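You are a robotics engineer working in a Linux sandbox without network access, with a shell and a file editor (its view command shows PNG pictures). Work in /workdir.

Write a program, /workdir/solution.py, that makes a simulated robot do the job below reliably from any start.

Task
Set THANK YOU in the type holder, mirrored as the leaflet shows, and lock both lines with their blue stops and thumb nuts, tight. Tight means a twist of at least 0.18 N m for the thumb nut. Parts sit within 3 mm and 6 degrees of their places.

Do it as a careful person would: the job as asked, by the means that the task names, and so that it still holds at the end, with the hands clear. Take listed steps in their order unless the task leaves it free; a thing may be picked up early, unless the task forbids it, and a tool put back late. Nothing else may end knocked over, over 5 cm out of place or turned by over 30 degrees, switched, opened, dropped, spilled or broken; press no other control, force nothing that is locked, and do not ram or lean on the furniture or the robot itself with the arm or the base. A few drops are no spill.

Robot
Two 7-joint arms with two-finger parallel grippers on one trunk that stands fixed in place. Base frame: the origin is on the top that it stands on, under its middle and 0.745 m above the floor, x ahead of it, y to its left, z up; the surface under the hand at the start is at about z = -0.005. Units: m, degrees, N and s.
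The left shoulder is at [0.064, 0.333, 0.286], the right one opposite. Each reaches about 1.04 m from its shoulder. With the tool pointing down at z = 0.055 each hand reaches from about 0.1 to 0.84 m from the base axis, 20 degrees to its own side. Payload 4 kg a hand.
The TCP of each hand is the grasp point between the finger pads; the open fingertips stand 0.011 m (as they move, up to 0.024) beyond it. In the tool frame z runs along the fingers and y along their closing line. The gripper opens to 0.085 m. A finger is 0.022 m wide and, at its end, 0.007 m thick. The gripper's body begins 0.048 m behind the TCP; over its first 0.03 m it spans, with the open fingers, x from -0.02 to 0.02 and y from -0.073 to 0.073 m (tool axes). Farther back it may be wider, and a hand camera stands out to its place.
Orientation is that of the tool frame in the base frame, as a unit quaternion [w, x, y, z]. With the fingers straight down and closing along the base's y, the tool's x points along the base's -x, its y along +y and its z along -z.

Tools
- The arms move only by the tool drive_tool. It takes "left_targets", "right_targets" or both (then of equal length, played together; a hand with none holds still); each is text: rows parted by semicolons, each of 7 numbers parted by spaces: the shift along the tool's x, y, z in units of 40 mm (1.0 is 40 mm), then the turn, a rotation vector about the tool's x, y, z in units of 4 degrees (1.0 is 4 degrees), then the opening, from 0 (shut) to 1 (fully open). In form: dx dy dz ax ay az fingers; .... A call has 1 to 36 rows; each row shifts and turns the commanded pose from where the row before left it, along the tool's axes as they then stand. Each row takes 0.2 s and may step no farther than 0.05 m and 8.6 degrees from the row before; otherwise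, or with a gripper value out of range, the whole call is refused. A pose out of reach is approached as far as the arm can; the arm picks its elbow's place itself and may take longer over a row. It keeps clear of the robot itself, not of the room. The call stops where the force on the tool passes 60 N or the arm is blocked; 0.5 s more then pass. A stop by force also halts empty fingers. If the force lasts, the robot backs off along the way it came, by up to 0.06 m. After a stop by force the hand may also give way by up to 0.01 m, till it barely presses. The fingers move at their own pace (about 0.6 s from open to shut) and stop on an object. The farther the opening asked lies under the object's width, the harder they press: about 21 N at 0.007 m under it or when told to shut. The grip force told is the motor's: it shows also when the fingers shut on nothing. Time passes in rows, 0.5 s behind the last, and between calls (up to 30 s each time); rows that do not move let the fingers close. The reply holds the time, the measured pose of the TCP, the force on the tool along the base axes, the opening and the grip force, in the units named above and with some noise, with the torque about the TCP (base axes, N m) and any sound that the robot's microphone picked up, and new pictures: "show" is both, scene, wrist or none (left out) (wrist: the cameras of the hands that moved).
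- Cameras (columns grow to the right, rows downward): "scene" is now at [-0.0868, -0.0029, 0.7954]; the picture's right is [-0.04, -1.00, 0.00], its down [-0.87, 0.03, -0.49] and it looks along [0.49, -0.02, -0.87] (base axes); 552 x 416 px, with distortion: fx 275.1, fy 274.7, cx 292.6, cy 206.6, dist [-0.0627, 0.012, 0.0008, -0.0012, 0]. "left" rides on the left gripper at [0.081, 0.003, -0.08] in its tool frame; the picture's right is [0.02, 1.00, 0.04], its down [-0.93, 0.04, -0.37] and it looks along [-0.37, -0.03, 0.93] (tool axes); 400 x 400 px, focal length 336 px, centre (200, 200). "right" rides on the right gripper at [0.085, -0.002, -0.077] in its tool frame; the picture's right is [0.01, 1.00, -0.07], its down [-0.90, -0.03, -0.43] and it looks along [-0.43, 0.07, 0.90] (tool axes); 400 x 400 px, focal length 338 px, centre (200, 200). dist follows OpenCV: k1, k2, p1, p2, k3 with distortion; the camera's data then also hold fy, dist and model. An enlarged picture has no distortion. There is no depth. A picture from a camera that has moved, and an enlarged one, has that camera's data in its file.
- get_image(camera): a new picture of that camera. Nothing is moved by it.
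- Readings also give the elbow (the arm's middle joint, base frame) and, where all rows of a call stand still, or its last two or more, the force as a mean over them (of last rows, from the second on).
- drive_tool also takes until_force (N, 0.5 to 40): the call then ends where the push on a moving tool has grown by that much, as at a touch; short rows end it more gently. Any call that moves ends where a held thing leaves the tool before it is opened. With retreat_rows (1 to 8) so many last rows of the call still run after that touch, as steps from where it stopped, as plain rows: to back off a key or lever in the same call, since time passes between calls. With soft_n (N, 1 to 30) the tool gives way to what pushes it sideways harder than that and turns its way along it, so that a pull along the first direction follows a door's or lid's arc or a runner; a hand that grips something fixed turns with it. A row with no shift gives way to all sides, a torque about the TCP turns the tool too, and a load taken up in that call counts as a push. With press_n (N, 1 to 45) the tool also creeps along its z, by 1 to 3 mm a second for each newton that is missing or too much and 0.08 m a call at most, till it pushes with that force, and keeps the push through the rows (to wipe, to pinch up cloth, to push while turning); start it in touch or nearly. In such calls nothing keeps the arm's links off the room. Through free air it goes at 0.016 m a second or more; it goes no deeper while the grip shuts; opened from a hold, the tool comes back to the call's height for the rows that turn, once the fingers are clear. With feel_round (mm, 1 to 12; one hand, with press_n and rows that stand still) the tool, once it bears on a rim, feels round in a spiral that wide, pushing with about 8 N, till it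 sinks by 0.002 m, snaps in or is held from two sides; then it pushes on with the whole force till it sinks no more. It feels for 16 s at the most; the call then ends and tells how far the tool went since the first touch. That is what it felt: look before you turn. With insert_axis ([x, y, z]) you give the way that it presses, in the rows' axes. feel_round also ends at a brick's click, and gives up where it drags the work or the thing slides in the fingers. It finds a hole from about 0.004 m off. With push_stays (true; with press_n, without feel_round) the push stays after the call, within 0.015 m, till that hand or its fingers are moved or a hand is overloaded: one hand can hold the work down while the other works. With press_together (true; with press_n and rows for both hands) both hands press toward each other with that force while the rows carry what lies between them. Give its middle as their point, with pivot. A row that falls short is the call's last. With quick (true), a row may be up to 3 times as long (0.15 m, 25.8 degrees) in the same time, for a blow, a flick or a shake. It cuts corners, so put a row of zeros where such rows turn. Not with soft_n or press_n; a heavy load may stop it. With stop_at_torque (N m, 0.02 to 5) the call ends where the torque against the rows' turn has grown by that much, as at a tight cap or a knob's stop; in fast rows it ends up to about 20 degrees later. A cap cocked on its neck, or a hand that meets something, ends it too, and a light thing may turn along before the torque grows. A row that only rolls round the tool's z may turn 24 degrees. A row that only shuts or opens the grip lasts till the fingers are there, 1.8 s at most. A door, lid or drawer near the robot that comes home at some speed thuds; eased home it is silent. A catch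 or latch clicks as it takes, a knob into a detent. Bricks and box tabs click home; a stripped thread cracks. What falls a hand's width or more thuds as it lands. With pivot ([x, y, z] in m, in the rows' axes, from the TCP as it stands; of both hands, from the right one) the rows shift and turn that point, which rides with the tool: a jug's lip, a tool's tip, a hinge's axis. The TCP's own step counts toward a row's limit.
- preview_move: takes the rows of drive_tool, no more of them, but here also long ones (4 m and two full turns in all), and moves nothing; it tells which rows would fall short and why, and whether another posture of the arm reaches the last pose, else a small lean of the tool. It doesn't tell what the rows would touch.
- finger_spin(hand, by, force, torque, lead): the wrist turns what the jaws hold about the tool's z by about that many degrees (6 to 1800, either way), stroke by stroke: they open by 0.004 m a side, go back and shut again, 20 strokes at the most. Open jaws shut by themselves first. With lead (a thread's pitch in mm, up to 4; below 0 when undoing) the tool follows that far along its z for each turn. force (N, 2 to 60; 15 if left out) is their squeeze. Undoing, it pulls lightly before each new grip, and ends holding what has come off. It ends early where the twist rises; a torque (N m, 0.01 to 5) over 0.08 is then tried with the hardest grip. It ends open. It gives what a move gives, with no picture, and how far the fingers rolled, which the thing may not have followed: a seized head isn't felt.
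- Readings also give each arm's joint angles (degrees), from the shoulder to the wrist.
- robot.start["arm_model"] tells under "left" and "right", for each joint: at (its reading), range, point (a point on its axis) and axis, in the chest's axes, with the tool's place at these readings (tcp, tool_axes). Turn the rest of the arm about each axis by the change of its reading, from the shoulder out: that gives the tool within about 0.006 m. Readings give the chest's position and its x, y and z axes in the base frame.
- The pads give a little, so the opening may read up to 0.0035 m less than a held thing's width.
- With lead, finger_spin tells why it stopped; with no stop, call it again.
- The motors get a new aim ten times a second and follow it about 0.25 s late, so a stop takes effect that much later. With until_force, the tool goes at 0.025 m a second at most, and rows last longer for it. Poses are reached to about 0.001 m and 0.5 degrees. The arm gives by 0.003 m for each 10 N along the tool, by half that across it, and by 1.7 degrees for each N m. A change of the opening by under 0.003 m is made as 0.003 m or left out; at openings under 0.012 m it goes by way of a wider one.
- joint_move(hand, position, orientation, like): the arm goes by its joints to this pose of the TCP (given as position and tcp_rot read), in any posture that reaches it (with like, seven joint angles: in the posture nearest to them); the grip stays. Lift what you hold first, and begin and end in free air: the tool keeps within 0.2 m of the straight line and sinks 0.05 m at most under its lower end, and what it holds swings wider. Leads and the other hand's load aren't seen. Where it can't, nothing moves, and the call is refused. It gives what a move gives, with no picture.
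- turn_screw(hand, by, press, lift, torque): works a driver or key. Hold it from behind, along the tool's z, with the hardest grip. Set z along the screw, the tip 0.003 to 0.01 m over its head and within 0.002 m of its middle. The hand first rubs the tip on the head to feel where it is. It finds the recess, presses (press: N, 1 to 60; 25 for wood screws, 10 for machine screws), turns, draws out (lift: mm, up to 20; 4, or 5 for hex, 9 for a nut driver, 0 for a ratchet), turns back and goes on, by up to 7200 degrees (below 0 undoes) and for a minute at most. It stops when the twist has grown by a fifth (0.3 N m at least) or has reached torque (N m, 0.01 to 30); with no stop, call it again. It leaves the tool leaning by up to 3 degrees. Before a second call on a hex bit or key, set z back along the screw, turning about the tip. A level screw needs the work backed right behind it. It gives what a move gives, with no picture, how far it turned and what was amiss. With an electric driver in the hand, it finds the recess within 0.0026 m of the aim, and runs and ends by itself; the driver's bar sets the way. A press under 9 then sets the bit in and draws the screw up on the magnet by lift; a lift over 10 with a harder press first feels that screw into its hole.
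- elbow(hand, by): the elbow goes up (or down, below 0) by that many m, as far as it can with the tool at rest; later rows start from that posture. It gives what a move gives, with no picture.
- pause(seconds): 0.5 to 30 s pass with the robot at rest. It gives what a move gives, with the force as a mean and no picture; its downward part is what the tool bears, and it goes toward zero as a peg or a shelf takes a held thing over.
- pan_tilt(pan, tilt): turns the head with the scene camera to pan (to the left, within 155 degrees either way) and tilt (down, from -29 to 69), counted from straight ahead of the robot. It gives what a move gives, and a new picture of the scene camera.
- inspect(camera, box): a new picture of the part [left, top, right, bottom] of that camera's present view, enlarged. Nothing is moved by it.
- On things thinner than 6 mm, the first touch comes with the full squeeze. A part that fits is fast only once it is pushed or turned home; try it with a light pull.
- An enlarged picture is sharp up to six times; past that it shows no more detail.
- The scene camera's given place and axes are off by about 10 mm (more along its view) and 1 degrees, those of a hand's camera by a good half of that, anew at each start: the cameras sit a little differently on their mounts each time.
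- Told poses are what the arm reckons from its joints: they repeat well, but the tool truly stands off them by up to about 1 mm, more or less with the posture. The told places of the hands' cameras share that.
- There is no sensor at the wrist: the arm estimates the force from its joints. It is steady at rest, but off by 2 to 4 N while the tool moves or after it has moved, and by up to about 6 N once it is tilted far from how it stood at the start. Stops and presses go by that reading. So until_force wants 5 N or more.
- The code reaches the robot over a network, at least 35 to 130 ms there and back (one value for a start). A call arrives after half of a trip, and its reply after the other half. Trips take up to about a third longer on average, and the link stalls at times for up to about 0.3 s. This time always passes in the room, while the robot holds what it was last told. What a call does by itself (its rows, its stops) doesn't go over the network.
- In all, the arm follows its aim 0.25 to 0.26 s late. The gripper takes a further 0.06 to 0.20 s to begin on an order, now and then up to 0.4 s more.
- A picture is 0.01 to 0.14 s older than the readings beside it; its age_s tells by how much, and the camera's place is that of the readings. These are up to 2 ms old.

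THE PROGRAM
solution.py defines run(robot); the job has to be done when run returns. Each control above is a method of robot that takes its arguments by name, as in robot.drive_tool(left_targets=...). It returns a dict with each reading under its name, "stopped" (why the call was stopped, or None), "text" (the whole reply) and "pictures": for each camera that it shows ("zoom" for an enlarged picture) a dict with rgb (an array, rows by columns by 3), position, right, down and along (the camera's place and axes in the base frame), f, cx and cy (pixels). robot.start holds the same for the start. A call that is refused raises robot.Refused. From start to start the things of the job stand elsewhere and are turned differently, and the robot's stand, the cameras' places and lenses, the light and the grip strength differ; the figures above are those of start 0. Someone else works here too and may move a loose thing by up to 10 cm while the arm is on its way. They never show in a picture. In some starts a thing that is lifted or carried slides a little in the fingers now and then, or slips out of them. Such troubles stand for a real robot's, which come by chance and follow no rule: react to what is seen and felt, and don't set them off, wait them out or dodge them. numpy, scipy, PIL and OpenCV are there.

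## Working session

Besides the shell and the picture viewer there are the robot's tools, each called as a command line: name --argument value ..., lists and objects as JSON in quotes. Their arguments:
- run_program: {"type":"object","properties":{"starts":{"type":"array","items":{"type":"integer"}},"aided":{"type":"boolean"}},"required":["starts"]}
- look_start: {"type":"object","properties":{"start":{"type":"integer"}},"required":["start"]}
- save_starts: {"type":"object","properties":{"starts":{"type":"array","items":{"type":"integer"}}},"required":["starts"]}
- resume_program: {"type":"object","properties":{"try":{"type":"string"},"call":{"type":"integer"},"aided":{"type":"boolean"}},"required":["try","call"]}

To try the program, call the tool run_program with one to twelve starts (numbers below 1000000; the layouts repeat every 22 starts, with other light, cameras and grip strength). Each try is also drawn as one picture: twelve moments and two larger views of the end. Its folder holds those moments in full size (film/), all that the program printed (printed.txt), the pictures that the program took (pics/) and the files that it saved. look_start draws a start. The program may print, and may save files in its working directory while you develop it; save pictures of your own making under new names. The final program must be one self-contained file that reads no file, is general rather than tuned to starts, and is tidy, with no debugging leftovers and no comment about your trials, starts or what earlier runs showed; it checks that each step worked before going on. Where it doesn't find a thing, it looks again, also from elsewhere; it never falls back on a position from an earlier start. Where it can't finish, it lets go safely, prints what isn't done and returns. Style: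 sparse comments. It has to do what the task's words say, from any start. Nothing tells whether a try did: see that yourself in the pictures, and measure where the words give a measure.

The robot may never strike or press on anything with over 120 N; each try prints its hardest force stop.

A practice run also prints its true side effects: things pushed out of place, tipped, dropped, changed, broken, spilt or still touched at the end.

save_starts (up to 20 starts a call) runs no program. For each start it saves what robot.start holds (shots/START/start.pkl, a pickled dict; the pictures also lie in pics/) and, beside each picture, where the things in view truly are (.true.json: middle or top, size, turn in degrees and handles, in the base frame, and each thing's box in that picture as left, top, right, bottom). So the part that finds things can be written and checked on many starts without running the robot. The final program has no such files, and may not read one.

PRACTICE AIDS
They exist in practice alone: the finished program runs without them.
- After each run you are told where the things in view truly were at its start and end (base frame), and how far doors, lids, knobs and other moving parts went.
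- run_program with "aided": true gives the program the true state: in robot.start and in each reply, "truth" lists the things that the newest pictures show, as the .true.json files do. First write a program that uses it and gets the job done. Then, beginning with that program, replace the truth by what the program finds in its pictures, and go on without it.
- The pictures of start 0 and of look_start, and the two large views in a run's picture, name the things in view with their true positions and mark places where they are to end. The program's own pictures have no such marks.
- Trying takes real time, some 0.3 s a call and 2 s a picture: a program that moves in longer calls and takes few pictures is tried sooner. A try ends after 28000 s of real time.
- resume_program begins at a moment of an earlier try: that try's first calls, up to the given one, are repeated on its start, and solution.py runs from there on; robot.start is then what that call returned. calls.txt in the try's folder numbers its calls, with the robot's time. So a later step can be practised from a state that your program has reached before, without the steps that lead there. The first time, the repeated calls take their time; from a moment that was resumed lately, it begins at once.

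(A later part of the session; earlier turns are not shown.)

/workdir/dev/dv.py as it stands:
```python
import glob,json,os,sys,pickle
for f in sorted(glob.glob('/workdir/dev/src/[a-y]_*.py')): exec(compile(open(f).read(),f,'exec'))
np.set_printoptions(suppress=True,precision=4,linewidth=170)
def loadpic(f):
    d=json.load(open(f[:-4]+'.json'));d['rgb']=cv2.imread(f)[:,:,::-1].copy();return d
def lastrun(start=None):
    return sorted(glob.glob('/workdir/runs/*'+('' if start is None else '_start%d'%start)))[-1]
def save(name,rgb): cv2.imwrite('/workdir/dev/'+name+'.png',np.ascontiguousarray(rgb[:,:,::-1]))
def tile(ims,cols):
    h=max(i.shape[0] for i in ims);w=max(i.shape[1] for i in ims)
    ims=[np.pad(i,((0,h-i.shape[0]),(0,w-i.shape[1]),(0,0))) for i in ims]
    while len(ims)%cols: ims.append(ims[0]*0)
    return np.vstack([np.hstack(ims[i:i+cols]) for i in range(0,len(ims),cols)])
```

run_program --starts '[1,2,4,6,9,11,13,20]' --aided true

```text
start 1: the program ran to its end; ended at 89 s after 50 calls; force stops 0; side effects: none; picture: runs/009_start1/film.png
truly, at the start (base frame, m): letter h type middle [0.524, -0.72, 0.005], turned -179.0 degrees; letter a type middle [0.342, -0.686, 0.014], turned -130.0 degrees; letter n type middle [0.377, -0.644, 0.014], turned 49.0 degrees; letter k type middle [0.252, -0.594, 0.014], turned 113.0 degrees; letter y type middle [0.366, -0.491, 0.005], turned 7.0 degrees; letter o type middle [0.39, -0.399, 0.005], turned 110.0 degrees; letter u type middle [0.441, -0.527, 0.005], turned 17.0 degrees; short spacing block middle [0.119, -0.196, 0.003], turned -101.0 degrees; end stop middle [0.331, -0.276, 0.003], turned 73.0 degrees; thumb nut middle [0.232, -0.249, 0.0], turned 47.0 degrees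; leaflet middle [0.395, -0.14, 0.126], turned -49.0 degrees; type board middle [0.306, -0.639, -0.001], turned -18.0 degrees
truly, at the end (base frame, m): letter t type middle [0.157, -0.553, 0.005], turned 6.0 degrees; letter k type middle [0.252, -0.594, 0.014], turned 113.0 degrees; letter y type middle [0.366, -0.491, 0.005], turned 7.0 degrees; letter o type middle [0.39, -0.399, 0.005], turned 110.0 degrees; letter u type middle [0.441, -0.527, 0.005], turned 17.0 degrees; short spacing block middle [0.119, -0.196, 0.003], turned -101.0 degrees; end stop middle [0.331, -0.276, 0.003], turned 73.0 degrees; long spacing block middle [0.105, -0.418, 0.003], turned 133.0 degrees; end stop middle [0.226, -0.516, 0.003], turned -106.0 degrees; thumb nut middle [0.232, -0.249, 0.0], turned 47.0 degrees; thumb nut middle [0.179, -0.439, 0.0], turned 1.0 degrees; type board middle [0.306, -0.639, -0.001], turned -18.0 degrees; leaflet middle [0.394, -0.143, 0.126], turned -50.0 degrees
holder 0.724850058555603
real 76.35544466972351

start 2: the program ran to its end; ended at 87 s after 47 calls; force stops 0; side effects: none; picture: runs/009_start2/film.png
truly, at the start (base frame, m): letter t type middle [0.478, -0.625, 0.012], turned -6.0 degrees; letter h type middle [0.44, -0.433, 0.001], turned 158.0 degrees; letter a type middle [0.233, -0.521, 0.004], turned 144.0 degrees; letter n type middle [0.529, -0.434, 0.004], turned -30.0 degrees; letter k type middle [0.331, -0.477, 0.004], turned 170.0 degrees; letter y type middle [0.572, -0.415, 0.004], turned 47.0 degrees; letter o type middle [0.452, -0.356, 0.004], turned -142.0 degrees; letter u type middle [0.559, -0.702, 0.004], turned -109.0 degrees; short spacing block middle [0.348, -0.267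, 0.002], turned 26.0 degrees; end stop middle [0.254, -0.42, 0.002], turned -159.0 degrees; long spacing block middle [0.469, -0.304, 0.002], turned 43.0 degrees; end stop middle [0.01, -0.162, 0.002], turned 171.0 degrees; thumb nut middle [0.281, -0.228, -0.001], turned 77.0 degrees; type board middle [0.496, -0.575, -0.003], turned -52.0 degrees; leaflet middle [0.563, -0.188, 0.123], turned -48.0 degrees
truly, at the end (base frame, m): letter h type middle [0.44, -0.433, 0.001], turned 158.0 degrees; letter n type middle [0.529, -0.434, 0.004], turned -30.0 degrees; letter k type middle [0.331, -0.477, 0.004], turned 170.0 degrees; letter y type middle [0.572, -0.415, 0.004], turned 47.0 degrees; letter o type middle [0.452, -0.356, 0.004], turned -142.0 degrees; short spacing block middle [0.348, -0.267, 0.002], turned 26.0 degrees; end stop middle [0.254, -0.42, 0.002], turned -159.0 degrees; long spacing block middle [0.469, -0.304, 0.002], turned 43.0 degrees; end stop middle [0.01, -0.162, 0.002], turned 171.0 degrees; thumb nut middle [0.281, -0.228, -0.001], turned 77.0 degrees; thumb nut middle [0.146, -0.4, -0.001], turned -162.0 degrees; type board middle [0.496, -0.575, -0.003], turned -52.0 degrees; leaflet middle [0.563, -0.188, 0.123], turned -48.0 degrees
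holder 0.7329297065734863
real 66.53860569000244

start 4: the program ran to its end; ended at 84 s after 47 calls; force stops 0; side effects: none; picture: runs/009_start4/film.png
truly, at the start (base frame, m): letter t type middle [0.625, -0.579, 0.005], turned 163.0 degrees; letter h type middle [0.378, -0.541, 0.002], turned -143.0 degrees; letter a type middle [0.33, -0.597, 0.005], turned -107.0 degrees; letter n type middle [0.373, -0.272, 0.005], turned -96.0 degrees; letter k type middle [0.401, -0.666, 0.005], turned -177.0 degrees; letter y type middle [0.551, -0.464, 0.005], turned -46.0 degrees; letter o type middle [0.584, -0.662, 0.005], turned -176.0 degrees; letter u type middle [0.441, -0.447, 0.014], turned 14.0 degrees; short spacing block middle [0.203, -0.41, 0.003], turned 174.0 degrees; end stop middle [0.279, -0.531, 0.003], turned 180.0 degrees; long spacing block middle [0.251, -0.43, 0.003], turned -94.0 degrees; end stop middle [0.179, -0.148, 0.003], turned 102.0 degrees; thumb nut middle [0.168, -0.358, 0.0], turned 124.0 degrees; thumb nut middle [0.219, -0.241, 0.0], turned 64.0 degrees; type board middle [0.461, -0.512, -0.002], turned -46.0 degrees; leaflet middle [0.507, -0.165, 0.135], turned -37.0 degrees
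truly, at the end (base frame, m): letter h type middle [0.378, -0.541, 0.002], turned -143.0 degrees; letter a type middle [0.33, -0.597, 0.005], turned -107.0 degrees; letter n type middle [0.373, -0.272, 0.005], turned -96.0 degrees; letter k type middle [0.401, -0.666, 0.005], turned -177.0 degrees; letter u type middle [0.441, -0.447, 0.014], turned 14.0 degrees; short spacing block middle [0.203, -0.41, 0.003], turned 174.0 degrees; end stop middle [0.279, -0.531, 0.003], turned 180.0 degrees; long spacing block middle [0.251, -0.43, 0.003], turned -94.0 degrees; end stop middle [0.179, -0.148, 0.003], turned 102.0 degrees; thumb nut middle [0.168, -0.358, 0.0], turned 124.0 degrees; thumb nut middle [0.219, -0.241, 0.0], turned 64.0 degrees; type board middle [0.461, -0.512, -0.002], turned -46.0 degrees; leaflet middle [0.507, -0.165, 0.135], turned -37.0 degrees
holder 0.7068769335746765
real 71.68191242218018

start 6: the program ran to its end; ended at 65 s after 47 calls; force stops 0; side effects: none; picture: runs/009_start6/film.png
truly, at the start (base frame, m): letter t type middle [0.264, 0.387, 0.005], turned -84.0 degrees; letter h type middle [0.073, 0.607, 0.005], turned -67.0 degrees; letter a type middle [0.024, 0.544, 0.005], turned -83.0 degrees; letter k type middle [0.314, 0.314, 0.005], turned 16.0 degrees; letter y type middle [0.308, 0.408, 0.005], turned 80.0 degrees; letter o type middle [0.292, 0.591, 0.005], turned -58.0 degrees; short spacing block middle [0.251, 0.181, 0.003], turned -116.0 degrees; end stop middle [0.221, -0.146, 0.003], turned 111.0 degrees; long spacing block middle [0.097, 0.101, 0.003], turned 47.0 degrees; end stop middle [0.067, 0.195, 0.003], turned 166.0 degrees; thumb nut middle [0.313, 0.019, -0.001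], turned -28.0 degrees; thumb nut middle [0.212, 0.096, -0.001], turned 99.0 degrees; type board middle [0.167, 0.498, -0.003], turned 95.0 degrees
truly, at the end (base frame, m): letter t type middle [0.264, 0.387, 0.005], turned -84.0 degrees; letter a type middle [0.024, 0.544, 0.005], turned -83.0 degrees; letter n type middle [0.193, 0.642, 0.005], turned 0.0 degrees; letter k type middle [0.314, 0.314, 0.005], turned 16.0 degrees; letter y type middle [0.308, 0.408, 0.005], turned 80.0 degrees; letter o type middle [0.292, 0.591, 0.005], turned -58.0 degrees; letter u type middle [0.16, 0.414, 0.013], turned -122.0 degrees; short spacing block middle [0.251, 0.181, 0.003], turned -116.0 degrees; end stop middle [0.221, -0.146, 0.003], turned 111.0 degrees; long spacing block middle [0.097, 0.101, 0.003], turned 47.0 degrees; end stop middle [0.067, 0.195, 0.003], turned 166.0 degrees; thumb nut middle [0.313, 0.019, -0.001], turned -28.0 degrees; thumb nut middle [0.212, 0.096, -0.001], turned 99.0 degrees; type board middle [0.167, 0.498, -0.003], turned 95.0 degrees; leaflet middle [-0.114, 0.306, 0.134], turned 91.0 degrees
holder 0.7074941992759705
real 53.997923851013184

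start 9: the program ran to its end; ended at 78 s after 46 calls; force stops 0; side effects: none; picture: runs/009_start9/film.png
truly, at the start (base frame, m): letter t type middle [0.454, -0.627, 0.01], turned 3.0 degrees; letter h type middle [0.518, -0.52, 0.018], turned -106.0 degrees; letter a type middle [0.382, -0.599, 0.01], turned 85.0 degrees; letter n type middle [0.706, -0.384, 0.01], turned 37.0 degrees; letter k type middle [0.606, -0.41, 0.01], turned -156.0 degrees; letter y type middle [0.437, -0.311, 0.01], turned -75.0 degrees; letter o type middle [0.623, -0.726, 0.01], turned -75.0 degrees; letter u type middle [0.561, -0.328, 0.01], turned 99.0 degrees; end stop middle [0.207, -0.358, 0.008], turned 33.0 degrees; long spacing block middle [0.269, -0.305, 0.008], turned 6.0 degrees; end stop middle [0.358, -0.491, 0.008], turned -127.0 degrees; thumb nut middle [0.256, -0.379, 0.005], turned -41.0 degrees; thumb nut middle [0.207, -0.282, 0.005], turned -22.0 degrees; leaflet middle [0.537, -0.14, 0.121], turned -37.0 degrees; type board middle [0.567, -0.539, 0.002], turned -29.0 degrees
truly, at the end (base frame, m): letter t type middle [0.454, -0.627, 0.01], turned 3.0 degrees; letter h type middle [0.518, -0.52, 0.018], turned -106.0 degrees; letter a type middle [0.382, -0.599, 0.01], turned 85.0 degrees; letter n type middle [0.706, -0.384, 0.01], turned 37.0 degrees; letter k type middle [0.606, -0.41, 0.01], turned -156.0 degrees; letter y type middle [0.437, -0.311, 0.01], turned -75.0 degrees; letter u type middle [0.561, -0.328, 0.01], turned 99.0 degrees; short spacing block middle [0.295, -0.556, 0.008], turned 85.0 degrees; end stop middle [0.207, -0.358, 0.008], turned 33.0 degrees; long spacing block middle [0.269, -0.305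, 0.008], turned 6.0 degrees; end stop middle [0.358, -0.491, 0.008], turned -127.0 degrees; thumb nut middle [0.256, -0.379, 0.005], turned -41.0 degrees; thumb nut middle [0.207, -0.282, 0.005], turned -22.0 degrees; type board middle [0.567, -0.539, 0.002], turned -29.0 degrees; leaflet middle [0.537, -0.14, 0.121], turned -37.0 degrees
holder 0.6279952526092529
real 67.54987359046936

start 11: the program ran to its end; ended at 82 s after 45 calls; force stops 0; side effects: none; picture: runs/009_start11/film.png
truly, at the start (base frame, m): letter t type middle [0.422, -0.593, 0.012], turned 81.0 degrees; letter h type middle [0.5, -0.541, 0.004], turned 106.0 degrees; letter a type middle [0.386, -0.79, 0.004], turned -1.0 degrees; letter n type middle [0.318, -0.304, 0.004], turned -174.0 degrees; letter k type middle [0.274, -0.706, 0.004], turned 75.0 degrees; letter y type middle [0.218, -0.542, 0.004], turned 5.0 degrees; letter o type middle [0.318, -0.36, 0.004], turned 73.0 degrees; letter u type middle [0.189, -0.611, 0.004], turned 49.0 degrees; short spacing block middle [0.026, -0.264, 0.002], turned 59.0 degrees; end stop middle [0.132, -0.278, 0.002], turned -125.0 degrees; long spacing block middle [0.146, -0.46, 0.002], turned 98.0 degrees; end stop middle [0.052, -0.423, 0.002], turned 165.0 degrees; thumb nut middle [0.27, -0.242, -0.001], turned 82.0 degrees; thumb nut middle [0.127, -0.537, -0.001], turned 53.0 degrees; leaflet middle [0.487, -0.284, 0.134], turned -56.0 degrees
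truly, at the end (base frame, m): letter n type middle [0.318, -0.304, 0.004], turned -174.0 degrees; letter o type middle [0.318, -0.36, 0.004], turned 73.0 degrees; short spacing block middle [0.026, -0.264, 0.002], turned 59.0 degrees; end stop middle [0.132, -0.278, 0.002], turned -125.0 degrees; long spacing block middle [0.146, -0.46, 0.002], turned 98.0 degrees; end stop middle [0.052, -0.423, 0.002], turned 165.0 degrees; thumb nut middle [0.27, -0.242, -0.001], turned 82.0 degrees; thumb nut middle [0.127, -0.537, -0.001], turned 53.0 degrees; type board middle [0.379, -0.58, -0.003], turned -59.0 degrees; leaflet middle [0.487, -0.284, 0.134], turned -56.0 degrees; leaflet middle [-0.202, 0.546, 0.134], turned -51.0 degrees
holder 0.6584792137145996
real 70.24227786064148

start 13: the program ran to its end; ended at 85 s after 48 calls; force stops 0; side effects: none; picture: runs/009_start13/film.png
truly, at the start (base frame, m): letter t type middle [0.51, -0.749, 0.003], turned -127.0 degrees; letter h type middle [0.458, -0.398, 0.003], turned 118.0 degrees; letter a type middle [0.284, -0.406, 0.003], turned 128.0 degrees; letter n type middle [0.495, -0.6, 0.011], turned 150.0 degrees; letter k type middle [0.345, -0.507, 0.003], turned -60.0 degrees; letter y type middle [0.596, -0.579, 0.003], turned 169.0 degrees; letter o type middle [0.505, -0.465, 0.003], turned 3.0 degrees; letter u type middle [0.38, -0.716, 0.003], turned -152.0 degrees; short spacing block middle [0.323, -0.542, 0.001], turned 136.0 degrees; end stop middle [0.371, -0.164, 0.001], turned 61.0 degrees; long spacing block middle [0.29, -0.251, 0.001], turned -67.0 degrees; thumb nut middle [0.303, -0.482, -0.002], turned -159.0 degrees; type board middle [0.484, -0.591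, -0.004], turned -45.0 degrees; leaflet middle [0.594, -0.293, 0.115], turned -45.0 degrees
truly, at the end (base frame, m): letter h type middle [0.458, -0.398, 0.003], turned 118.0 degrees; letter a type middle [0.284, -0.406, 0.003], turned 128.0 degrees; letter k type middle [0.345, -0.507, 0.003], turned -60.0 degrees; letter o type middle [0.505, -0.465, 0.003], turned 3.0 degrees; short spacing block middle [0.323, -0.542, 0.001], turned 136.0 degrees; end stop middle [0.371, -0.164, 0.001], turned 61.0 degrees; long spacing block middle [0.29, -0.251, 0.001], turned -67.0 degrees; end stop middle [0.198, -0.509, 0.001], turned -22.0 degrees; thumb nut middle [0.158, -0.403, -0.002], turned -81.0 degrees; thumb nut middle [0.303, -0.482, -0.002], turned -159.0 degrees; type board middle [0.484, -0.591, -0.004], turned -45.0 degrees; leaflet middle [0.594, -0.293, 0.115], turned -45.0 degrees
holder 0.7194561958312988
real 66.83622813224792

start 20: the program ran to its end; ended at 68 s after 47 calls; force stops 0; side effects: none; picture: runs/009_start20/film.png
truly, at the start (base frame, m): letter t type middle [0.543, 0.28, 0.009], turned -142.0 degrees; letter h type middle [0.474, 0.577, 0.009], turned 45.0 degrees; letter a type middle [0.68, 0.323, 0.009], turned 90.0 degrees; letter n type middle [0.722, 0.442, 0.009], turned 33.0 degrees; letter k type middle [0.693, 0.6, 0.009], turned -18.0 degrees; letter y type middle [0.421, 0.211, 0.009], turned 120.0 degrees; letter o type middle [0.708, 0.64, 0.009], turned 168.0 degrees; letter u type middle [0.811, 0.48, 0.009], turned -22.0 degrees; short spacing block middle [0.384, 0.433, 0.007], turned -122.0 degrees; end stop middle [0.466, 0.162, 0.007], turned 10.0 degrees; long spacing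 block middle [0.599, 0.26, 0.007], turned -137.0 degrees; end stop middle [0.436, 0.085, 0.007], turned -70.0 degrees; thumb nut middle [0.225, 0.259, 0.004], turned 14.0 degrees; thumb nut middle [0.394, 0.177, 0.004], turned -169.0 degrees; leaflet middle [0.241, 0.566, 0.14], turned 43.0 degrees; type board middle [0.611, 0.489, 0.002], turned 47.0 degrees
truly, at the end (base frame, m): letter t type middle [0.543, 0.28, 0.009], turned -142.0 degrees; letter h type middle [0.474, 0.577, 0.009], turned 45.0 degrees; letter y type middle [0.421, 0.211, 0.009], turned 120.0 degrees; short spacing block middle [0.384, 0.433, 0.007], turned -122.0 degrees; end stop middle [0.466, 0.162, 0.007], turned 10.0 degrees; long spacing block middle [0.599, 0.26, 0.007], turned -137.0 degrees; end stop middle [0.436, 0.085, 0.007], turned -70.0 degrees; thumb nut middle [0.225, 0.259, 0.004], turned 14.0 degrees; thumb nut middle [0.394, 0.177, 0.004], turned -169.0 degrees; leaflet middle [0.241, 0.566, 0.14], turned 43.0 degrees; type board middle [0.611, 0.489, 0.002], turned 47.0 degrees
holder 0.8523688316345215
real 62.432387590408325
```

```bash
cd /workdir; python3 dev/t2.py 1 2 4 6 9 11 13 20
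```

```text
1 [([0.043, 0.02, 0.018], [-0.006, 0.012])]
 pads only [ 2.2492  2.9222 -5.2075] [-0.2055 -0.205  -0.1968] [0.89 0.9  0.87 0.86 0.74 0.8 ]
 fix [ 2.3718  2.1703 -5.5539] [-0.5427 -0.2269 -0.1135] z 0.0098 s 0.9254 sh [1.   1.   0.99 1.   1.   1.   0.96 0.9  0.87 0.88 0.8  0.85]
  pitch/2,w,len,lab [ 24.51  23.42 163.5  -92.56 -10.33   5.94   0.12   2.13] pad [-0.52 -0.26  0.17  0.36  0.16  0.14]
  view err [0.16 0.15 0.38] [0.03 0.01 0.02]
2 [([0.047, 0.022, 0.019], [-0.008, 0.012])]
 pads only [10.0717  1.0801 -0.3872] [ 0.2142  0.0229 -0.6089] [0.57 0.37 0.09 0.62 0.38 0.51]
 fix [ 9.6651  1.8953 -3.795 ] [ 0.1359  0.1653 -0.9013] z 0.0084 s 0.9963 sh [0.99 1.   0.96 1.   0.99 1.   0.43 0.76 0.07 0.69 0.6  0.7 ]
  pitch/2,w,len,lab [ 24.54  23.44 163.5  -92.64 -10.04   6.03   0.16   2.17] pad [ 0.99 -0.09  0.45 -0.19 -4.1   0.17]
  view err [0.21 0.52 0.46] [0.04 0.03 0.03]
4 [([0.047, 0.021, 0.019], [-0.006, 0.013])]
 pads only [3.5925 1.1883 3.0722] [0.1065 0.2033 0.2493] [0.76 0.91 0.81 0.68 0.78 0.65]
 fix [2.8902 2.0282 2.0248] [0.0883 0.1555 0.1968] z 0.0112 s 0.9933 sh [0.96 1.   0.99 1.   1.   1.   0.79 0.92 0.81 0.81 0.81 0.68]
  pitch/2,w,len,lab [ 24.5   23.45 163.5  -92.37 -10.17   5.88  -0.02   2.06] pad [-0.52 -0.14  0.25 -0.63 -0.61 -0.76]
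  view err [0.2  0.31 0.25] [0.03 0.02 0.03]
6 [([0.045, 0.021, 0.018], [-0.007, 0.012])]
 pads only [-1.881   3.1971 -6.6524] [-0.367  -0.0722  0.5799] [0.62 0.99 0.79 0.9  0.81 0.7 ]
 fix [-0.8368  3.1278 -7.9079] [-0.6396 -0.2725  0.7523] z 0.0101 s 0.9528 sh [1.   0.99 0.95 1.   1.   0.95 0.8  0.99 0.88 0.93 0.81 0.84]
  pitch/2,w,len,lab [ 24.52  22.8  163.5  -92.36  -9.78   6.     0.41   1.46] pad [-0.46  0.07  0.55 -0.49 -0.2   0.62]
  view err [0.29 0.05 0.13] [0.02 0.02 0.03]
9 [([0.046, 0.021, 0.019], [-0.001, 0.018])]
 pads only [-6.8716  0.3842 -6.5526] [-0.3785 -0.2458 -0.921 ] [0.85 0.74 0.86 0.62 0.8  0.26]
 fix [-6.86    1.1675 -7.7657] [-0.1941 -0.2823 -0.7643] z 0.0155 s 0.9893 sh [0.94 0.99 0.94 0.96 1.   0.99 0.85 0.84 0.92 0.5  0.84 0.41]
  pitch/2,w,len,lab [ 24.42  23.27 163.5  -92.24 -10.23   5.8    0.2    1.98] pad [-0.86 -0.14  0.2   0.02  1.22 -0.11]
  view err [0.17 0.18 0.45] [0.02 0.03 0.03]
11 [([0.045, 0.021, 0.019], [-0.007, 0.011])]
 pads only [-2.4104  3.009  -5.6292] [ 0.2472  0.297  -0.6368] [0.92 0.79 0.85 0.65 0.8  0.91]
 fix [-3.7429  3.2066 -5.3395] [-0.0198  0.6547 -1.0594] z 0.0104 s 0.9515 sh [0.96 0.96 0.95 0.96 1.   1.   0.94 0.89 0.86 0.83 0.8  0.9 ]
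  pitch/2,w,len,lab [ 24.51  23.17 163.5  -92.23 -10.28   5.87   0.12   2.2 ] pad [-0.38 -0.08  0.3  -0.73  0.5  -0.45]
  view err [0.28 0.18 0.49] [0.04 0.02 0.04]
13 [([0.046, 0.021, 0.019], [-0.008, 0.01])]
 pads only [-0.8813 -3.7815  2.3043] [ 0.2687  0.0527 -0.3285] [0.79 0.64 0.56 0.8  0.68 0.35]
 fix [-0.9479 -4.0508  1.7854] [-0.0856  0.1392 -0.7294] z 0.0077 s 0.9782 sh [1.   1.   1.   0.9  1.   1.   0.81 0.67 0.81 0.76 0.75 0.12]
  pitch/2,w,len,lab [ 24.45  23.65 163.5  -92.35 -10.45   5.86   0.06   2.24] pad [-0.67 -0.25  0.12  0.32 -0.47  0.48]
  view err [0.35 0.33 0.51] [0.04 0.03 0.05]
20 [([0.043, 0.02, 0.018], [-0.002, 0.016])]
 pads only [ 1.4863 -6.5405 -1.8423] [ 0.2043 -0.2771 -0.1707] [0.06 0.25 0.23 0.27 0.27 0.26]
 fix [-0.6044 -2.6956  7.7398] [ 0.2017 -0.6621  0.2284] z 0.0112 s 0.9293 sh [1.   1.   0.97 0.98 1.   0.87 0.43 0.6  0.6  0.43 0.45 0.44]
  pitch/2,w,len,lab [ 24.4   23.62 163.5  -92.62 -10.46   5.89   0.07   1.84] pad [-0.67 -3.31 -2.91  0.71  0.79 -1.62]
  view err [0.28 0.28 0.49] [0.03 0.03 0.05]
```

```bash
cd /workdir; ls; ls dev dev/src runs; wc -l dev/src/*.py dev/*.py; cat dev/src/a_geo.py dev/src/b_kin.py
```

```text
dev
pics
runs
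shots
solution.py
start0
dev:
a.png
b.png
base.py
cat.py
collect.py
dv.py
kin_test.py
m0.png
m1.png
m2.png
mont.py
src
t1.py
t2.py
top.py
truth.py

dev/src:
a_geo.py
b_kin.py
c_view.py
d_edges.py
e_holder.py
g_arm.py

runs:
003_start15
004_start0
005_start1
006_start1
007_start0
008_start0
008_start16
009_start1
009_start11
009_start13
009_start2
009_start20
009_start4
009_start6
009_start9
   79 dev/src/a_geo.py
  124 dev/src/b_kin.py
   68 dev/src/c_view.py
  100 dev/src/d_edges.py
   56 dev/src/e_holder.py
  152 dev/src/g_arm.py
   44 dev/base.py
   13 dev/cat.py
   65 dev/collect.py
   13 dev/dv.py
   26 dev/kin_test.py
   12 dev/mont.py
   12 dev/t1.py
   55 dev/t2.py
   29 dev/top.py
   12 dev/truth.py
  860 total
"""Sets THANK YOU in the type holder and locks both lines with stops and thumb nuts."""

import itertools

import cv2
import numpy as np
from scipy import ndimage
from scipy.optimize import least_squares
from scipy.spatial.transform import Rotation

MM = 0.001
X, Y, Z = np.eye(3)


# ---------------------------------------------------------------- geometry

def turn(axis, degrees):
    """Rotation matrix, or a stack of them, about an axis."""
    vector = np.multiply.outer(np.radians(degrees), axis)
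    return Rotation.from_rotvec(vector).as_matrix()


def frame(position=(0, 0, 0), axes=np.eye(3)):
    """Homogeneous pose, or a stack of them."""
    position, axes = np.asarray(position, float), np.asarray(axes, float)
    pose = np.zeros(np.broadcast_shapes(position.shape[:-1], axes.shape[:-2]) + (4, 4))
    pose[..., :3, :3], pose[..., :3, 3], pose[..., 3, 3] = axes, position, 1
    return pose


def nudge(step):
    """Small pose change from a shift in m and a rotation vector in radians."""
    return frame(step[:3], cv2.Rodrigues(np.array(step[3:6], float))[0])


def inverse(pose):
    return np.linalg.inv(pose)


def apply(pose, points):
    points = np.asarray(points, float)
    if points.ndim == 1:
        return pose[..., :3, :3] @ points + pose[..., :3, 3]
    return points @ np.swapaxes(pose[..., :3, :3], -1, -2) + pose[..., None, :3, 3]


def shifted(pose, vector):
    return frame(vector) @ pose


def length(vector):
    return np.linalg.norm(vector, axis=-1)


def unit(vector):
    return vector / np.maximum(length(vector), 1e-12)[..., None]


def wrap(degrees):
    return (degrees + 180) % 360 - 180


def bearing(vector):
    return np.degrees(np.arctan2(vector[..., 1], vector[..., 0]))


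def angle_between(a, b):
    trace = np.sum(a[..., :3, :3] * b[..., :3, :3], axis=(-1, -2))
    return np.degrees(np.arccos(np.clip((trace - 1) / 2, -1, 1)))


def lean_of(tool):
    return np.degrees(np.arccos(np.clip(-tool[..., 2, 2], -1, 1)))


def pointing_down(heading):
    """Tool axes with the fingers down and the camera toward the heading."""
    return turn(Z, heading) @ np.diag([1.0, -1.0, -1.0])


# ---------------------------------------------------------------- arm model

SHOULDER_Z, UPPER_ARM, FOREARM, HAND = 0.286, 0.4208, 0.3143, 0.3095
SPAN = (0.252, 0.729)
FULL_GAP, FINGER_HALF_WIDTH = 0.085, 0.011


def tip_reach(gap):
    """How far the fingertips stand beyond the TCP."""
    return np.sqrt(0.057 ** 2 - (gap / 2 - 0.0058) ** 2) - 0.0326


def finger_balls(gap):
    """The fingers as balls (x, y, z, radius) in the tool frame."""
    y, tip = gap / 2 / MM, tip_reach(gap) / MM
    balls = [(x, y + dy, tip - dz, 0) for x in (-11, -5.5, 0, 5.5, 11) for dy in (0, 7.5)
             for dz in (0, 7, 14, 22)]
    balls += [(x, y + 9, tip - dz, 5) for x in (-3, 3) for dz in (14, 22, 32)]
    balls = np.array(balls) * MM
    return np.concatenate([balls, balls * [1, -1, 1, 1]])


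def hand_balls(gap):
    """Knuckles, gripper body, wrist and cameras as balls in the tool frame."""
    y = gap / 2 / MM
    balls = [(x, y + dy, -27, 12) for x in (-8, 8) for dy in (5, 20)]
    balls += [(0, 12, -66, 20), (0, min(53, y + 28), -58, 20), (0, 45, -85, 20), (50, 25, -160, 25)]
    balls += [(x, -side, z, radius) for x, side, z, radius in balls]
    balls += [(0, 0, z, 42) for z in (-110, -150, -190, -230, -270)]
    balls += [(0, 0, -310, 55), (88, 0, -92, 28), (55, 0, -120, 25)]
    return np.array(balls) * MM


def elbow_up(base, tool):
    """Joint angles, elbow and wrist of an arm whose elbow is over its shoulder-wrist line."""
    shoulder = base + SHOULDER_Z * Z
    wrist = tool[..., :3, 3] - HAND * tool[..., :3, 2]
    way = wrist - shoulder
    cosine = (length(way) ** 2 - UPPER_ARM ** 2 - FOREARM ** 2) / (2 * UPPER_ARM * FOREARM)
    bend = np.arccos(np.clip(cosine, -1, 1))
    pitch = np.arctan2(length(way[..., :2]), way[..., 2])
    pitch -= np.arctan2(FOREARM * np.sin(bend), UPPER_ARM + FOREARM * np.cos(bend))
    swing, pitch, bend = bearing(way), np.degrees(pitch), np.degrees(bend)
    upper = turn(Z, swing) @ turn(Y, pitch)
    hand = np.swapaxes(upper @ turn(Y, bend), -1, -2) @ tool[..., :3, :3]
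    twist = bearing(hand[..., :, 2])
    flex = np.degrees(np.arccos(np.clip(hand[..., 2, 2], -1, 1)))
    roll = np.degrees(np.arctan2(-hand[..., 2, 1], hand[..., 2, 0]))
    flip = abs(twist) > 90
    joints = np.stack([swing, pitch, 0 * swing, bend, wrap(twist + 180 * flip),
                       np.where(flip, -flex, flex), wrap(roll + 180 * flip)], -1)
    return joints, shoulder + UPPER_ARM * upper[..., :, 2], wrist


def to_polar(base, tool):
    """A tool pose as the wrist's swing and radius, the TCP's height, the lean and the heading."""
    way = tool[..., :3, 3] - HAND * tool[..., :3, 2] - base
    swing = bearing(way)
    axes = turn(Z, -swing) @ tool[..., :3, :3]
    lean = unit(np.cross(-Z, axes[..., :, 2])) * lean_of(tool)[..., None]
    upright = Rotation.from_rotvec(-lean, degrees=True).as_matrix() @ axes
    return np.stack([swing, length(way[..., :2]), tool[..., 2, 3], lean[..., 0], lean[..., 1],
                     bearing(upright[..., :, 0])], -1)


def from_polar(base, polar):
    """The inverse of to_polar, with the radius drawn into the arm's span."""
    swing, radius, height, lean_x, lean_y, heading = np.moveaxis(np.asarray(polar, float), -1, 0)
    lean = Rotation.from_rotvec(np.stack([lean_x, lean_y, 0 * swing], -1), degrees=True)
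    axes = turn(Z, swing) @ lean.as_matrix() @ pointing_down(heading)
    wrist_z = height - HAND * axes[..., 2, 2]
    near, far = (np.sqrt(np.maximum(span ** 2 - (wrist_z - SHOULDER_Z) ** 2, 0.01)) for span in SPAN)
    wrist = base + turn(Z, swing)[..., :, 0] * np.clip(radius, near, far)[..., None]
    return frame(wrist + wrist_z[..., None] * Z + HAND * axes[..., :, 2], axes)


def strain(base, tool):
    """A cost that grows toward the ends of the arm's reach and is infinite beyond them."""
    joints, _, wrist = elbow_up(base, tool)
    span = length(wrist - base - SHOULDER_Z * Z)
    heading = abs(to_polar(base, tool)[..., 5])
    fine = ((span > SPAN[0] - 1e-6) & (span < SPAN[1] + 1e-6) & (heading < 150)
            & (abs(joints[..., 0]) < 150) & (abs(joints[..., 5]) < 112)
            & (length((wrist - base)[..., :2]) > 0.16))
    cost = (np.maximum(0.28 - span, 0) * 300 + np.maximum(span - 0.69, 0) * 200
            + np.maximum(heading - 100, 0) * 0.15)
    return np.where(fine, cost, np.inf)


class Obstacles:
    """The table, boxes (pose of the middle, half sizes) and rods (two ends and a radius)."""

    def __init__(self, table, boxes=(), rods=()):
        self.table, self.boxes, self.rods = table, list(boxes), list(rods)

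    def distance(self, points):
        nearest = points[..., 2] - self.table
        for pose, half in self.boxes:
            beyond = abs((points - pose[:3, 3]) @ pose[:3, :3]) - half
            outside = length(np.maximum(beyond, 0)) + np.minimum(beyond.max(-1), 0)
            nearest = np.minimum(nearest, outside)
        for start, end, radius in self.rods:
            share = np.clip((points - start) @ (end - start) / length(end - start) ** 2, 0, 1)
            nearest = np.minimum(nearest, length(points - start - share[..., None] * (end - start)) - radius)
        return nearest

    def clearance(self, tool, balls):
        return np.min(self.distance(apply(tool, balls[:, :3])) - balls[:, 3], -1)

    def arm_clearance(self, base, tool, gap):
        """Clearance of the arm and the hand, but for the fingers."""
        _, elbow, wrist = elbow_up(base, tool)
        shares = np.linspace(0, 1, 6)[:, None]
        fore = elbow[..., None, :] * (1 - shares) + wrist[..., None, :] * shares
        upper = elbow[..., None, :] * (1 - shares / 2) + (base + SHOULDER_Z * Z) * shares / 2
        links = self.distance(np.concatenate([fore, upper], -2)).min(-1) - 0.05
        return np.minimum(links, self.clearance(tool, hand_balls(gap)))

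    def hides(self, eye, target):
        """Whether something stands in a line of sight."""
        shares = np.linspace(0.03, 0.9, 16)[:, None]
        return self.distance(eye[..., None, :] * (1 - shares) + target[..., None, :] * shares).min(-1) < 0
```

```bash
cd /workdir; cat dev/src/c_view.py dev/src/d_edges.py dev/src/e_holder.py
```

```text
# ---------------------------------------------------------------- pictures

class View:
    """A picture with its camera. `fix` corrects the told camera pose, in the camera's axes."""

    def __init__(self, picture, fix=np.eye(4)):
        self.rgb = np.asarray(picture["rgb"], np.uint8)
        self.height, self.width = self.rgb.shape[:2]
        axes = np.column_stack([picture[key] for key in ("right", "down", "along")])
        self.told = frame(picture["position"], Rotation.from_matrix(axes).as_matrix())
        self.focal = np.array([picture["f"], picture.get("fy", picture["f"])], float)
        self.centre = np.array([picture["cx"], picture["cy"]], float) - 0.5
        self.distortion = picture.get("dist")
        self._tones = {}
        self.correct(fix)

    def correct(self, fix):
        self.pose = self.told @ fix
        self.eye = self.pose[:3, 3]

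    def project(self, points):
        local = (np.asarray(points) - self.eye) @ self.pose[:3, :3]
        flat = local[..., :2] / np.maximum(local[..., 2:], 1e-3)
        if self.distortion is not None:
            square = np.minimum(np.sum(flat ** 2, -1, keepdims=True), 2.5)
            flat = flat * (1 + self.distortion[0] * square + self.distortion[1] * square ** 2)
        return self.centre + self.focal * flat

    def shows(self, pixels, margin=2):
        return np.all((pixels >= margin) & (pixels < [self.width - margin, self.height - margin]), -1)

    def rays(self, pixels):
        flat = (np.asarray(pixels, float) - self.centre) / self.focal
        return unit(np.concatenate([flat, np.ones_like(flat[..., :1])], -1)) @ self.pose[:3, :3].T

    def at_height(self, point, z):
        """Where the line of sight through a point has the height z."""
        ray = np.asarray(point) - self.eye
        return self.eye + ray * (z - self.eye[2]) / ray[..., 2:]

    def pixels_per_m(self, point):
        return self.focal[0] / max((point - self.eye) @ self.pose[:3, 2], 0.02)

    def tones(self, blur):
        """Smoothed logarithmic colours, in which an edge is as strong in shade as in light."""
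        if blur not in self._tones:
            smooth = cv2.GaussianBlur(self.rgb.astype(np.float32), (0, 0), blur)
            self._tones[blur] = np.log(smooth + 40)
        return self._tones[blur]

    def rectified(self, points):
        """The colours at a grid of points, and which of the points are in the picture."""
        pixels = self.project(points)
        return sample(self.rgb, pixels), self.shows(pixels)


def sample(image, pixels):
    pixels = np.clip(pixels, -9, 9999).astype(np.float32)
    return cv2.remap(image, pixels[..., 0], pixels[..., 1], cv2.INTER_LINEAR,
                     borderMode=cv2.BORDER_REPLICATE)


def level_grid(centre, half, step):
    ticks = np.arange(-half, half + step / 2, step)
    x, y = np.meshgrid(ticks, ticks)
    return np.stack([x, y, 0 * x], -1) + centre


def outline(x0, x1, y0, y1, z):
    """The four edges of a level rectangle, anticlockwise from above."""
    corners = np.array([[x0, y0, z], [x1, y0, z], [x1, y1, z], [x0, y1, z]], float)
    return np.stack([corners, np.roll(corners, -1, 0)], 1)


def strokes_along(edges, spacing):
    """Cuts edges into short strokes; each is its middle and a point a little farther on."""
    strokes = []
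    for start, end in edges:
        count = max(1, int(length(end - start) / spacing))
        middles = start + np.outer((np.arange(count) + 0.5) / count, end - start)
        strokes.append(np.stack([middles, middles + 0.2 * MM * unit(end - start)], 1))
    return np.concatenate(strokes)


def nearest_edges(view, strokes, reach, sense=None):
    """Finds the edge across each stroke (in pixels). Sense is +1 if its left is the brighter."""
    tangent = unit(strokes[:, 1] - strokes[:, 0])
    normal = np.column_stack([tangent[:, 1], -tangent[:, 0]])
    offsets = np.arange(-reach - 1, reach + 1.25, 0.5)
    line = strokes[:, :1] + offsets[:, None] * normal[:, None]
    profile = sum(sample(view.tones(0.8), line + s * tangent[:, None]) for s in (-1.5, 0, 1.5)) / 3
    change = profile[:, 2:] - profile[:, :-2]
    strength = length(change) / np.sqrt(3)
    if sense is not None:
        strength = np.where(sense[:, None] == 0, strength, sense[:, None] * change.mean(-1))
    offsets = offsets[2:-2]
    before, middle, after = strength[:, :-2], strength[:, 1:-1], strength[:, 2:]
    peaks = np.where((middle >= before) & (middle >= after), np.maximum(middle, 0), 0)
    best = np.argmax(np.sqrt(peaks) * np.exp(-0.5 * (offsets / reach) ** 2), 1)
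    pick = np.arange(len(best)), best
    bend = np.minimum(before[pick] - 2 * middle[pick] + after[pick], -1e-6)
    offset = offsets[best] + np.clip(0.25 * (before[pick] - after[pick]) / bend, -0.25, 0.25)
    weight = np.clip((peaks[pick] - 0.008) / 0.02, 0, 1) * view.shows(strokes[:, 0], 4)
    return strokes[:, 0] + offset[:, None] * normal, normal, weight, offset


def fit_edges(views, draw, spreads, reaches, senses=None):
    """Fits a model to edges. draw(values) gives its strokes in each view, in pixels; the
    values start at zero and are expected within their spreads. Also gives the share of
    strokes in each view that end up on an edge."""
    spreads = np.asarray(spreads, float)
    senses = senses or [None] * len(views)
    scaled = np.zeros(len(spreads))

    def search(reach):
        return [nearest_edges(view, strokes, reach, sense)
                for view, strokes, sense in zip(views, draw(scaled * spreads), senses)]

    def middles(values):
        return np.concatenate(draw(values * spreads))[:, 0]

    for reach in reaches:
        target, normal, weight, _ = (np.concatenate(part) for part in zip(*search(reach)))
        here = middles(scaled)
        slopes = np.column_stack([np.sum((middles(scaled + 1e-3 * step) - here) * normal, 1) / 1e-3
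                                  for step in np.eye(len(spreads))])
        misses = np.sum((target - here) * normal, 1)
        change = np.zeros(len(spreads))
        for width in (reach, reach / 2, reach / 3, reach / 4):
            trust = weight / (1 + ((misses - slopes @ change) / width) ** 2) ** 2
            change = np.linalg.solve(slopes.T @ (slopes * trust[:, None]) + np.eye(len(spreads)),
                                     slopes.T @ (misses * trust) - scaled)
        scaled = scaled + change
    shares = [float(np.mean(weight * (abs(offset) < 1.2))) for _, _, weight, offset in search(2)]
    return scaled * spreads, shares


class EdgeMap:
    """How clear an edge of each direction is at each pixel, for searching with a model."""

    DIRECTIONS = 12

    def __init__(self, view, shrink, reach):
        self.shrink, self.reach = shrink, int(reach * shrink) + 1
        tones = cv2.resize(view.tones(0.7 / shrink), None, fx=shrink, fy=shrink)
        across, down = (cv2.Sobel(tones, -1, *order) / 8 for order in ((1, 0), (0, 1)))
        angles = np.arange(self.DIRECTIONS) * np.pi / self.DIRECTIONS
        slopes = np.stack([length(across * np.cos(a) + down * np.sin(a)) for a in angles])
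        steepest = slopes.max(0)
        sharp = steepest - cv2.morphologyEx(steepest, cv2.MORPH_OPEN, np.ones((7, 7)))
        self.clarity = (sharp ** 2 / (sharp ** 2 + 0.03 ** 2)).astype(np.float32)
        maps = self.clarity * (slopes / (steepest + 1e-9)) ** 8
        margin = self.reach + 1
        maps = np.pad(maps.astype(np.float32), ((0, 0), (margin, margin), (margin, margin)))
        side = 2 * self.reach + 1
        self.windows = np.lib.stride_tricks.sliding_window_view(maps, (side, side), (1, 2))

    def best_shift(self, strokes):
        """The shift in pixels that lays the strokes on edges, and their mean clarity there."""
        angles = bearing(strokes[:, 1] - strokes[:, 0]) + 90
        k = np.rint(angles * self.DIRECTIONS / 180).astype(int) % self.DIRECTIONS
        cells = np.rint((strokes[:, 0] + 0.5) * self.shrink + 0.5).astype(int)
        u, v = np.clip(cells, 0, np.array(self.windows.shape[2:0:-1]) - 1).T
        scores = self.windows[k, v, u].mean(0)
        row, column = np.unravel_index(np.argmax(scores), scores.shape)
        return (np.array([column, row]) - self.reach) / self.shrink, float(scores[row, column])


# ---------------------------------------------------------------- the holder
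# Its frame lies on the rim, between the channels' closed ends; x points away from the studs
# and y toward the first line. Sizes are nominal and are scaled to what is seen.

CHANNEL_Y, CHANNEL_WIDTH, CHANNEL_LENGTH = 24.2 * MM, 23.5 * MM, 163.5 * MM
BODY_X, BODY_HALF_WIDTH = (-171 * MM, 7.3 * MM), 48.5 * MM
LABEL_X, LABEL_HALF_WIDTH = (-92 * MM, -10.7 * MM), 5.6 * MM
HOLDER_MIDDLE = np.array([-82 * MM, 0, 0])
HOLDER_HEIGHT = 16 * MM


def holder_strokes():
    """Strokes along the channels' rims and round the label, and which side is the brighter."""
    rims = [outline(-CHANNEL_LENGTH, 0, y - CHANNEL_WIDTH / 2, y + CHANNEL_WIDTH / 2, 0)
            for y in (CHANNEL_Y, -CHANNEL_Y)]
    rims = strokes_along(np.concatenate(rims), 3 * MM)
    label = strokes_along(outline(*LABEL_X, -LABEL_HALF_WIDTH, LABEL_HALF_WIDTH, 0), 3 * MM)
    return np.concatenate([rims, label]), np.repeat([-1, 1], [len(rims), len(label)])


def holder_shades(points):
    """Rough brightness of the holder and the table round it."""
    x, y = points[..., 0], abs(points[..., 1])
    shade = np.ones(x.shape, np.float32)
    shade[(x > BODY_X[0] - 13 * MM) & (x < BODY_X[1] + 13 * MM) & (y < 39 * MM)] = 0.1
    shade[(x > BODY_X[0]) & (x < BODY_X[1]) & (y < BODY_HALF_WIDTH)] = 0.4
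    shade[(x > -CHANNEL_LENGTH) & (x < 0) & (abs(y - CHANNEL_Y) < CHANNEL_WIDTH / 2)] = 0
    shade[(x > LABEL_X[0]) & (x < LABEL_X[1]) & (y < LABEL_HALF_WIDTH)] = 1.2
    return shade


def spot_holder(view, centre, half, step):
    """The likeliest poses of the holder within a square of the table, as (likeness, pose)."""
    def band(image):
        return cv2.GaussianBlur(image, (0, 0), 1) - cv2.GaussianBlur(image, (0, 0), 0.02 / step)

    grid = level_grid(centre, half + 0.12, step)
    colours, inside = view.rectified(grid)
    tone = band(np.log(colours.astype(np.float32).mean(-1) + 40)) * inside
    patch = level_grid([0, 0, 0], 0.12, step)
    headings = np.arange(0, 360, 5)
    likeness = np.stack([
        cv2.matchTemplate(tone, band(holder_shades(patch @ turn(Z, heading) + HOLDER_MIDDLE)),
                          cv2.TM_CCOEFF_NORMED) for heading in headings])
    edge = len(patch) // 2
    middles = grid[edge:, edge:][:likeness.shape[1], :likeness.shape[2]]
    likeness *= view.shows(view.project(middles))
    found = []
    for _ in range(3):
        k, row, column = np.unravel_index(np.argmax(likeness), likeness.shape)
        pose = frame(middles[row, column], turn(Z, headings[k])) @ frame(-HOLDER_MIDDLE)
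        found.append((float(likeness[k, row, column]), pose))
        likeness[:, length(middles - middles[row, column]) < 0.08] = 0
    return found
```

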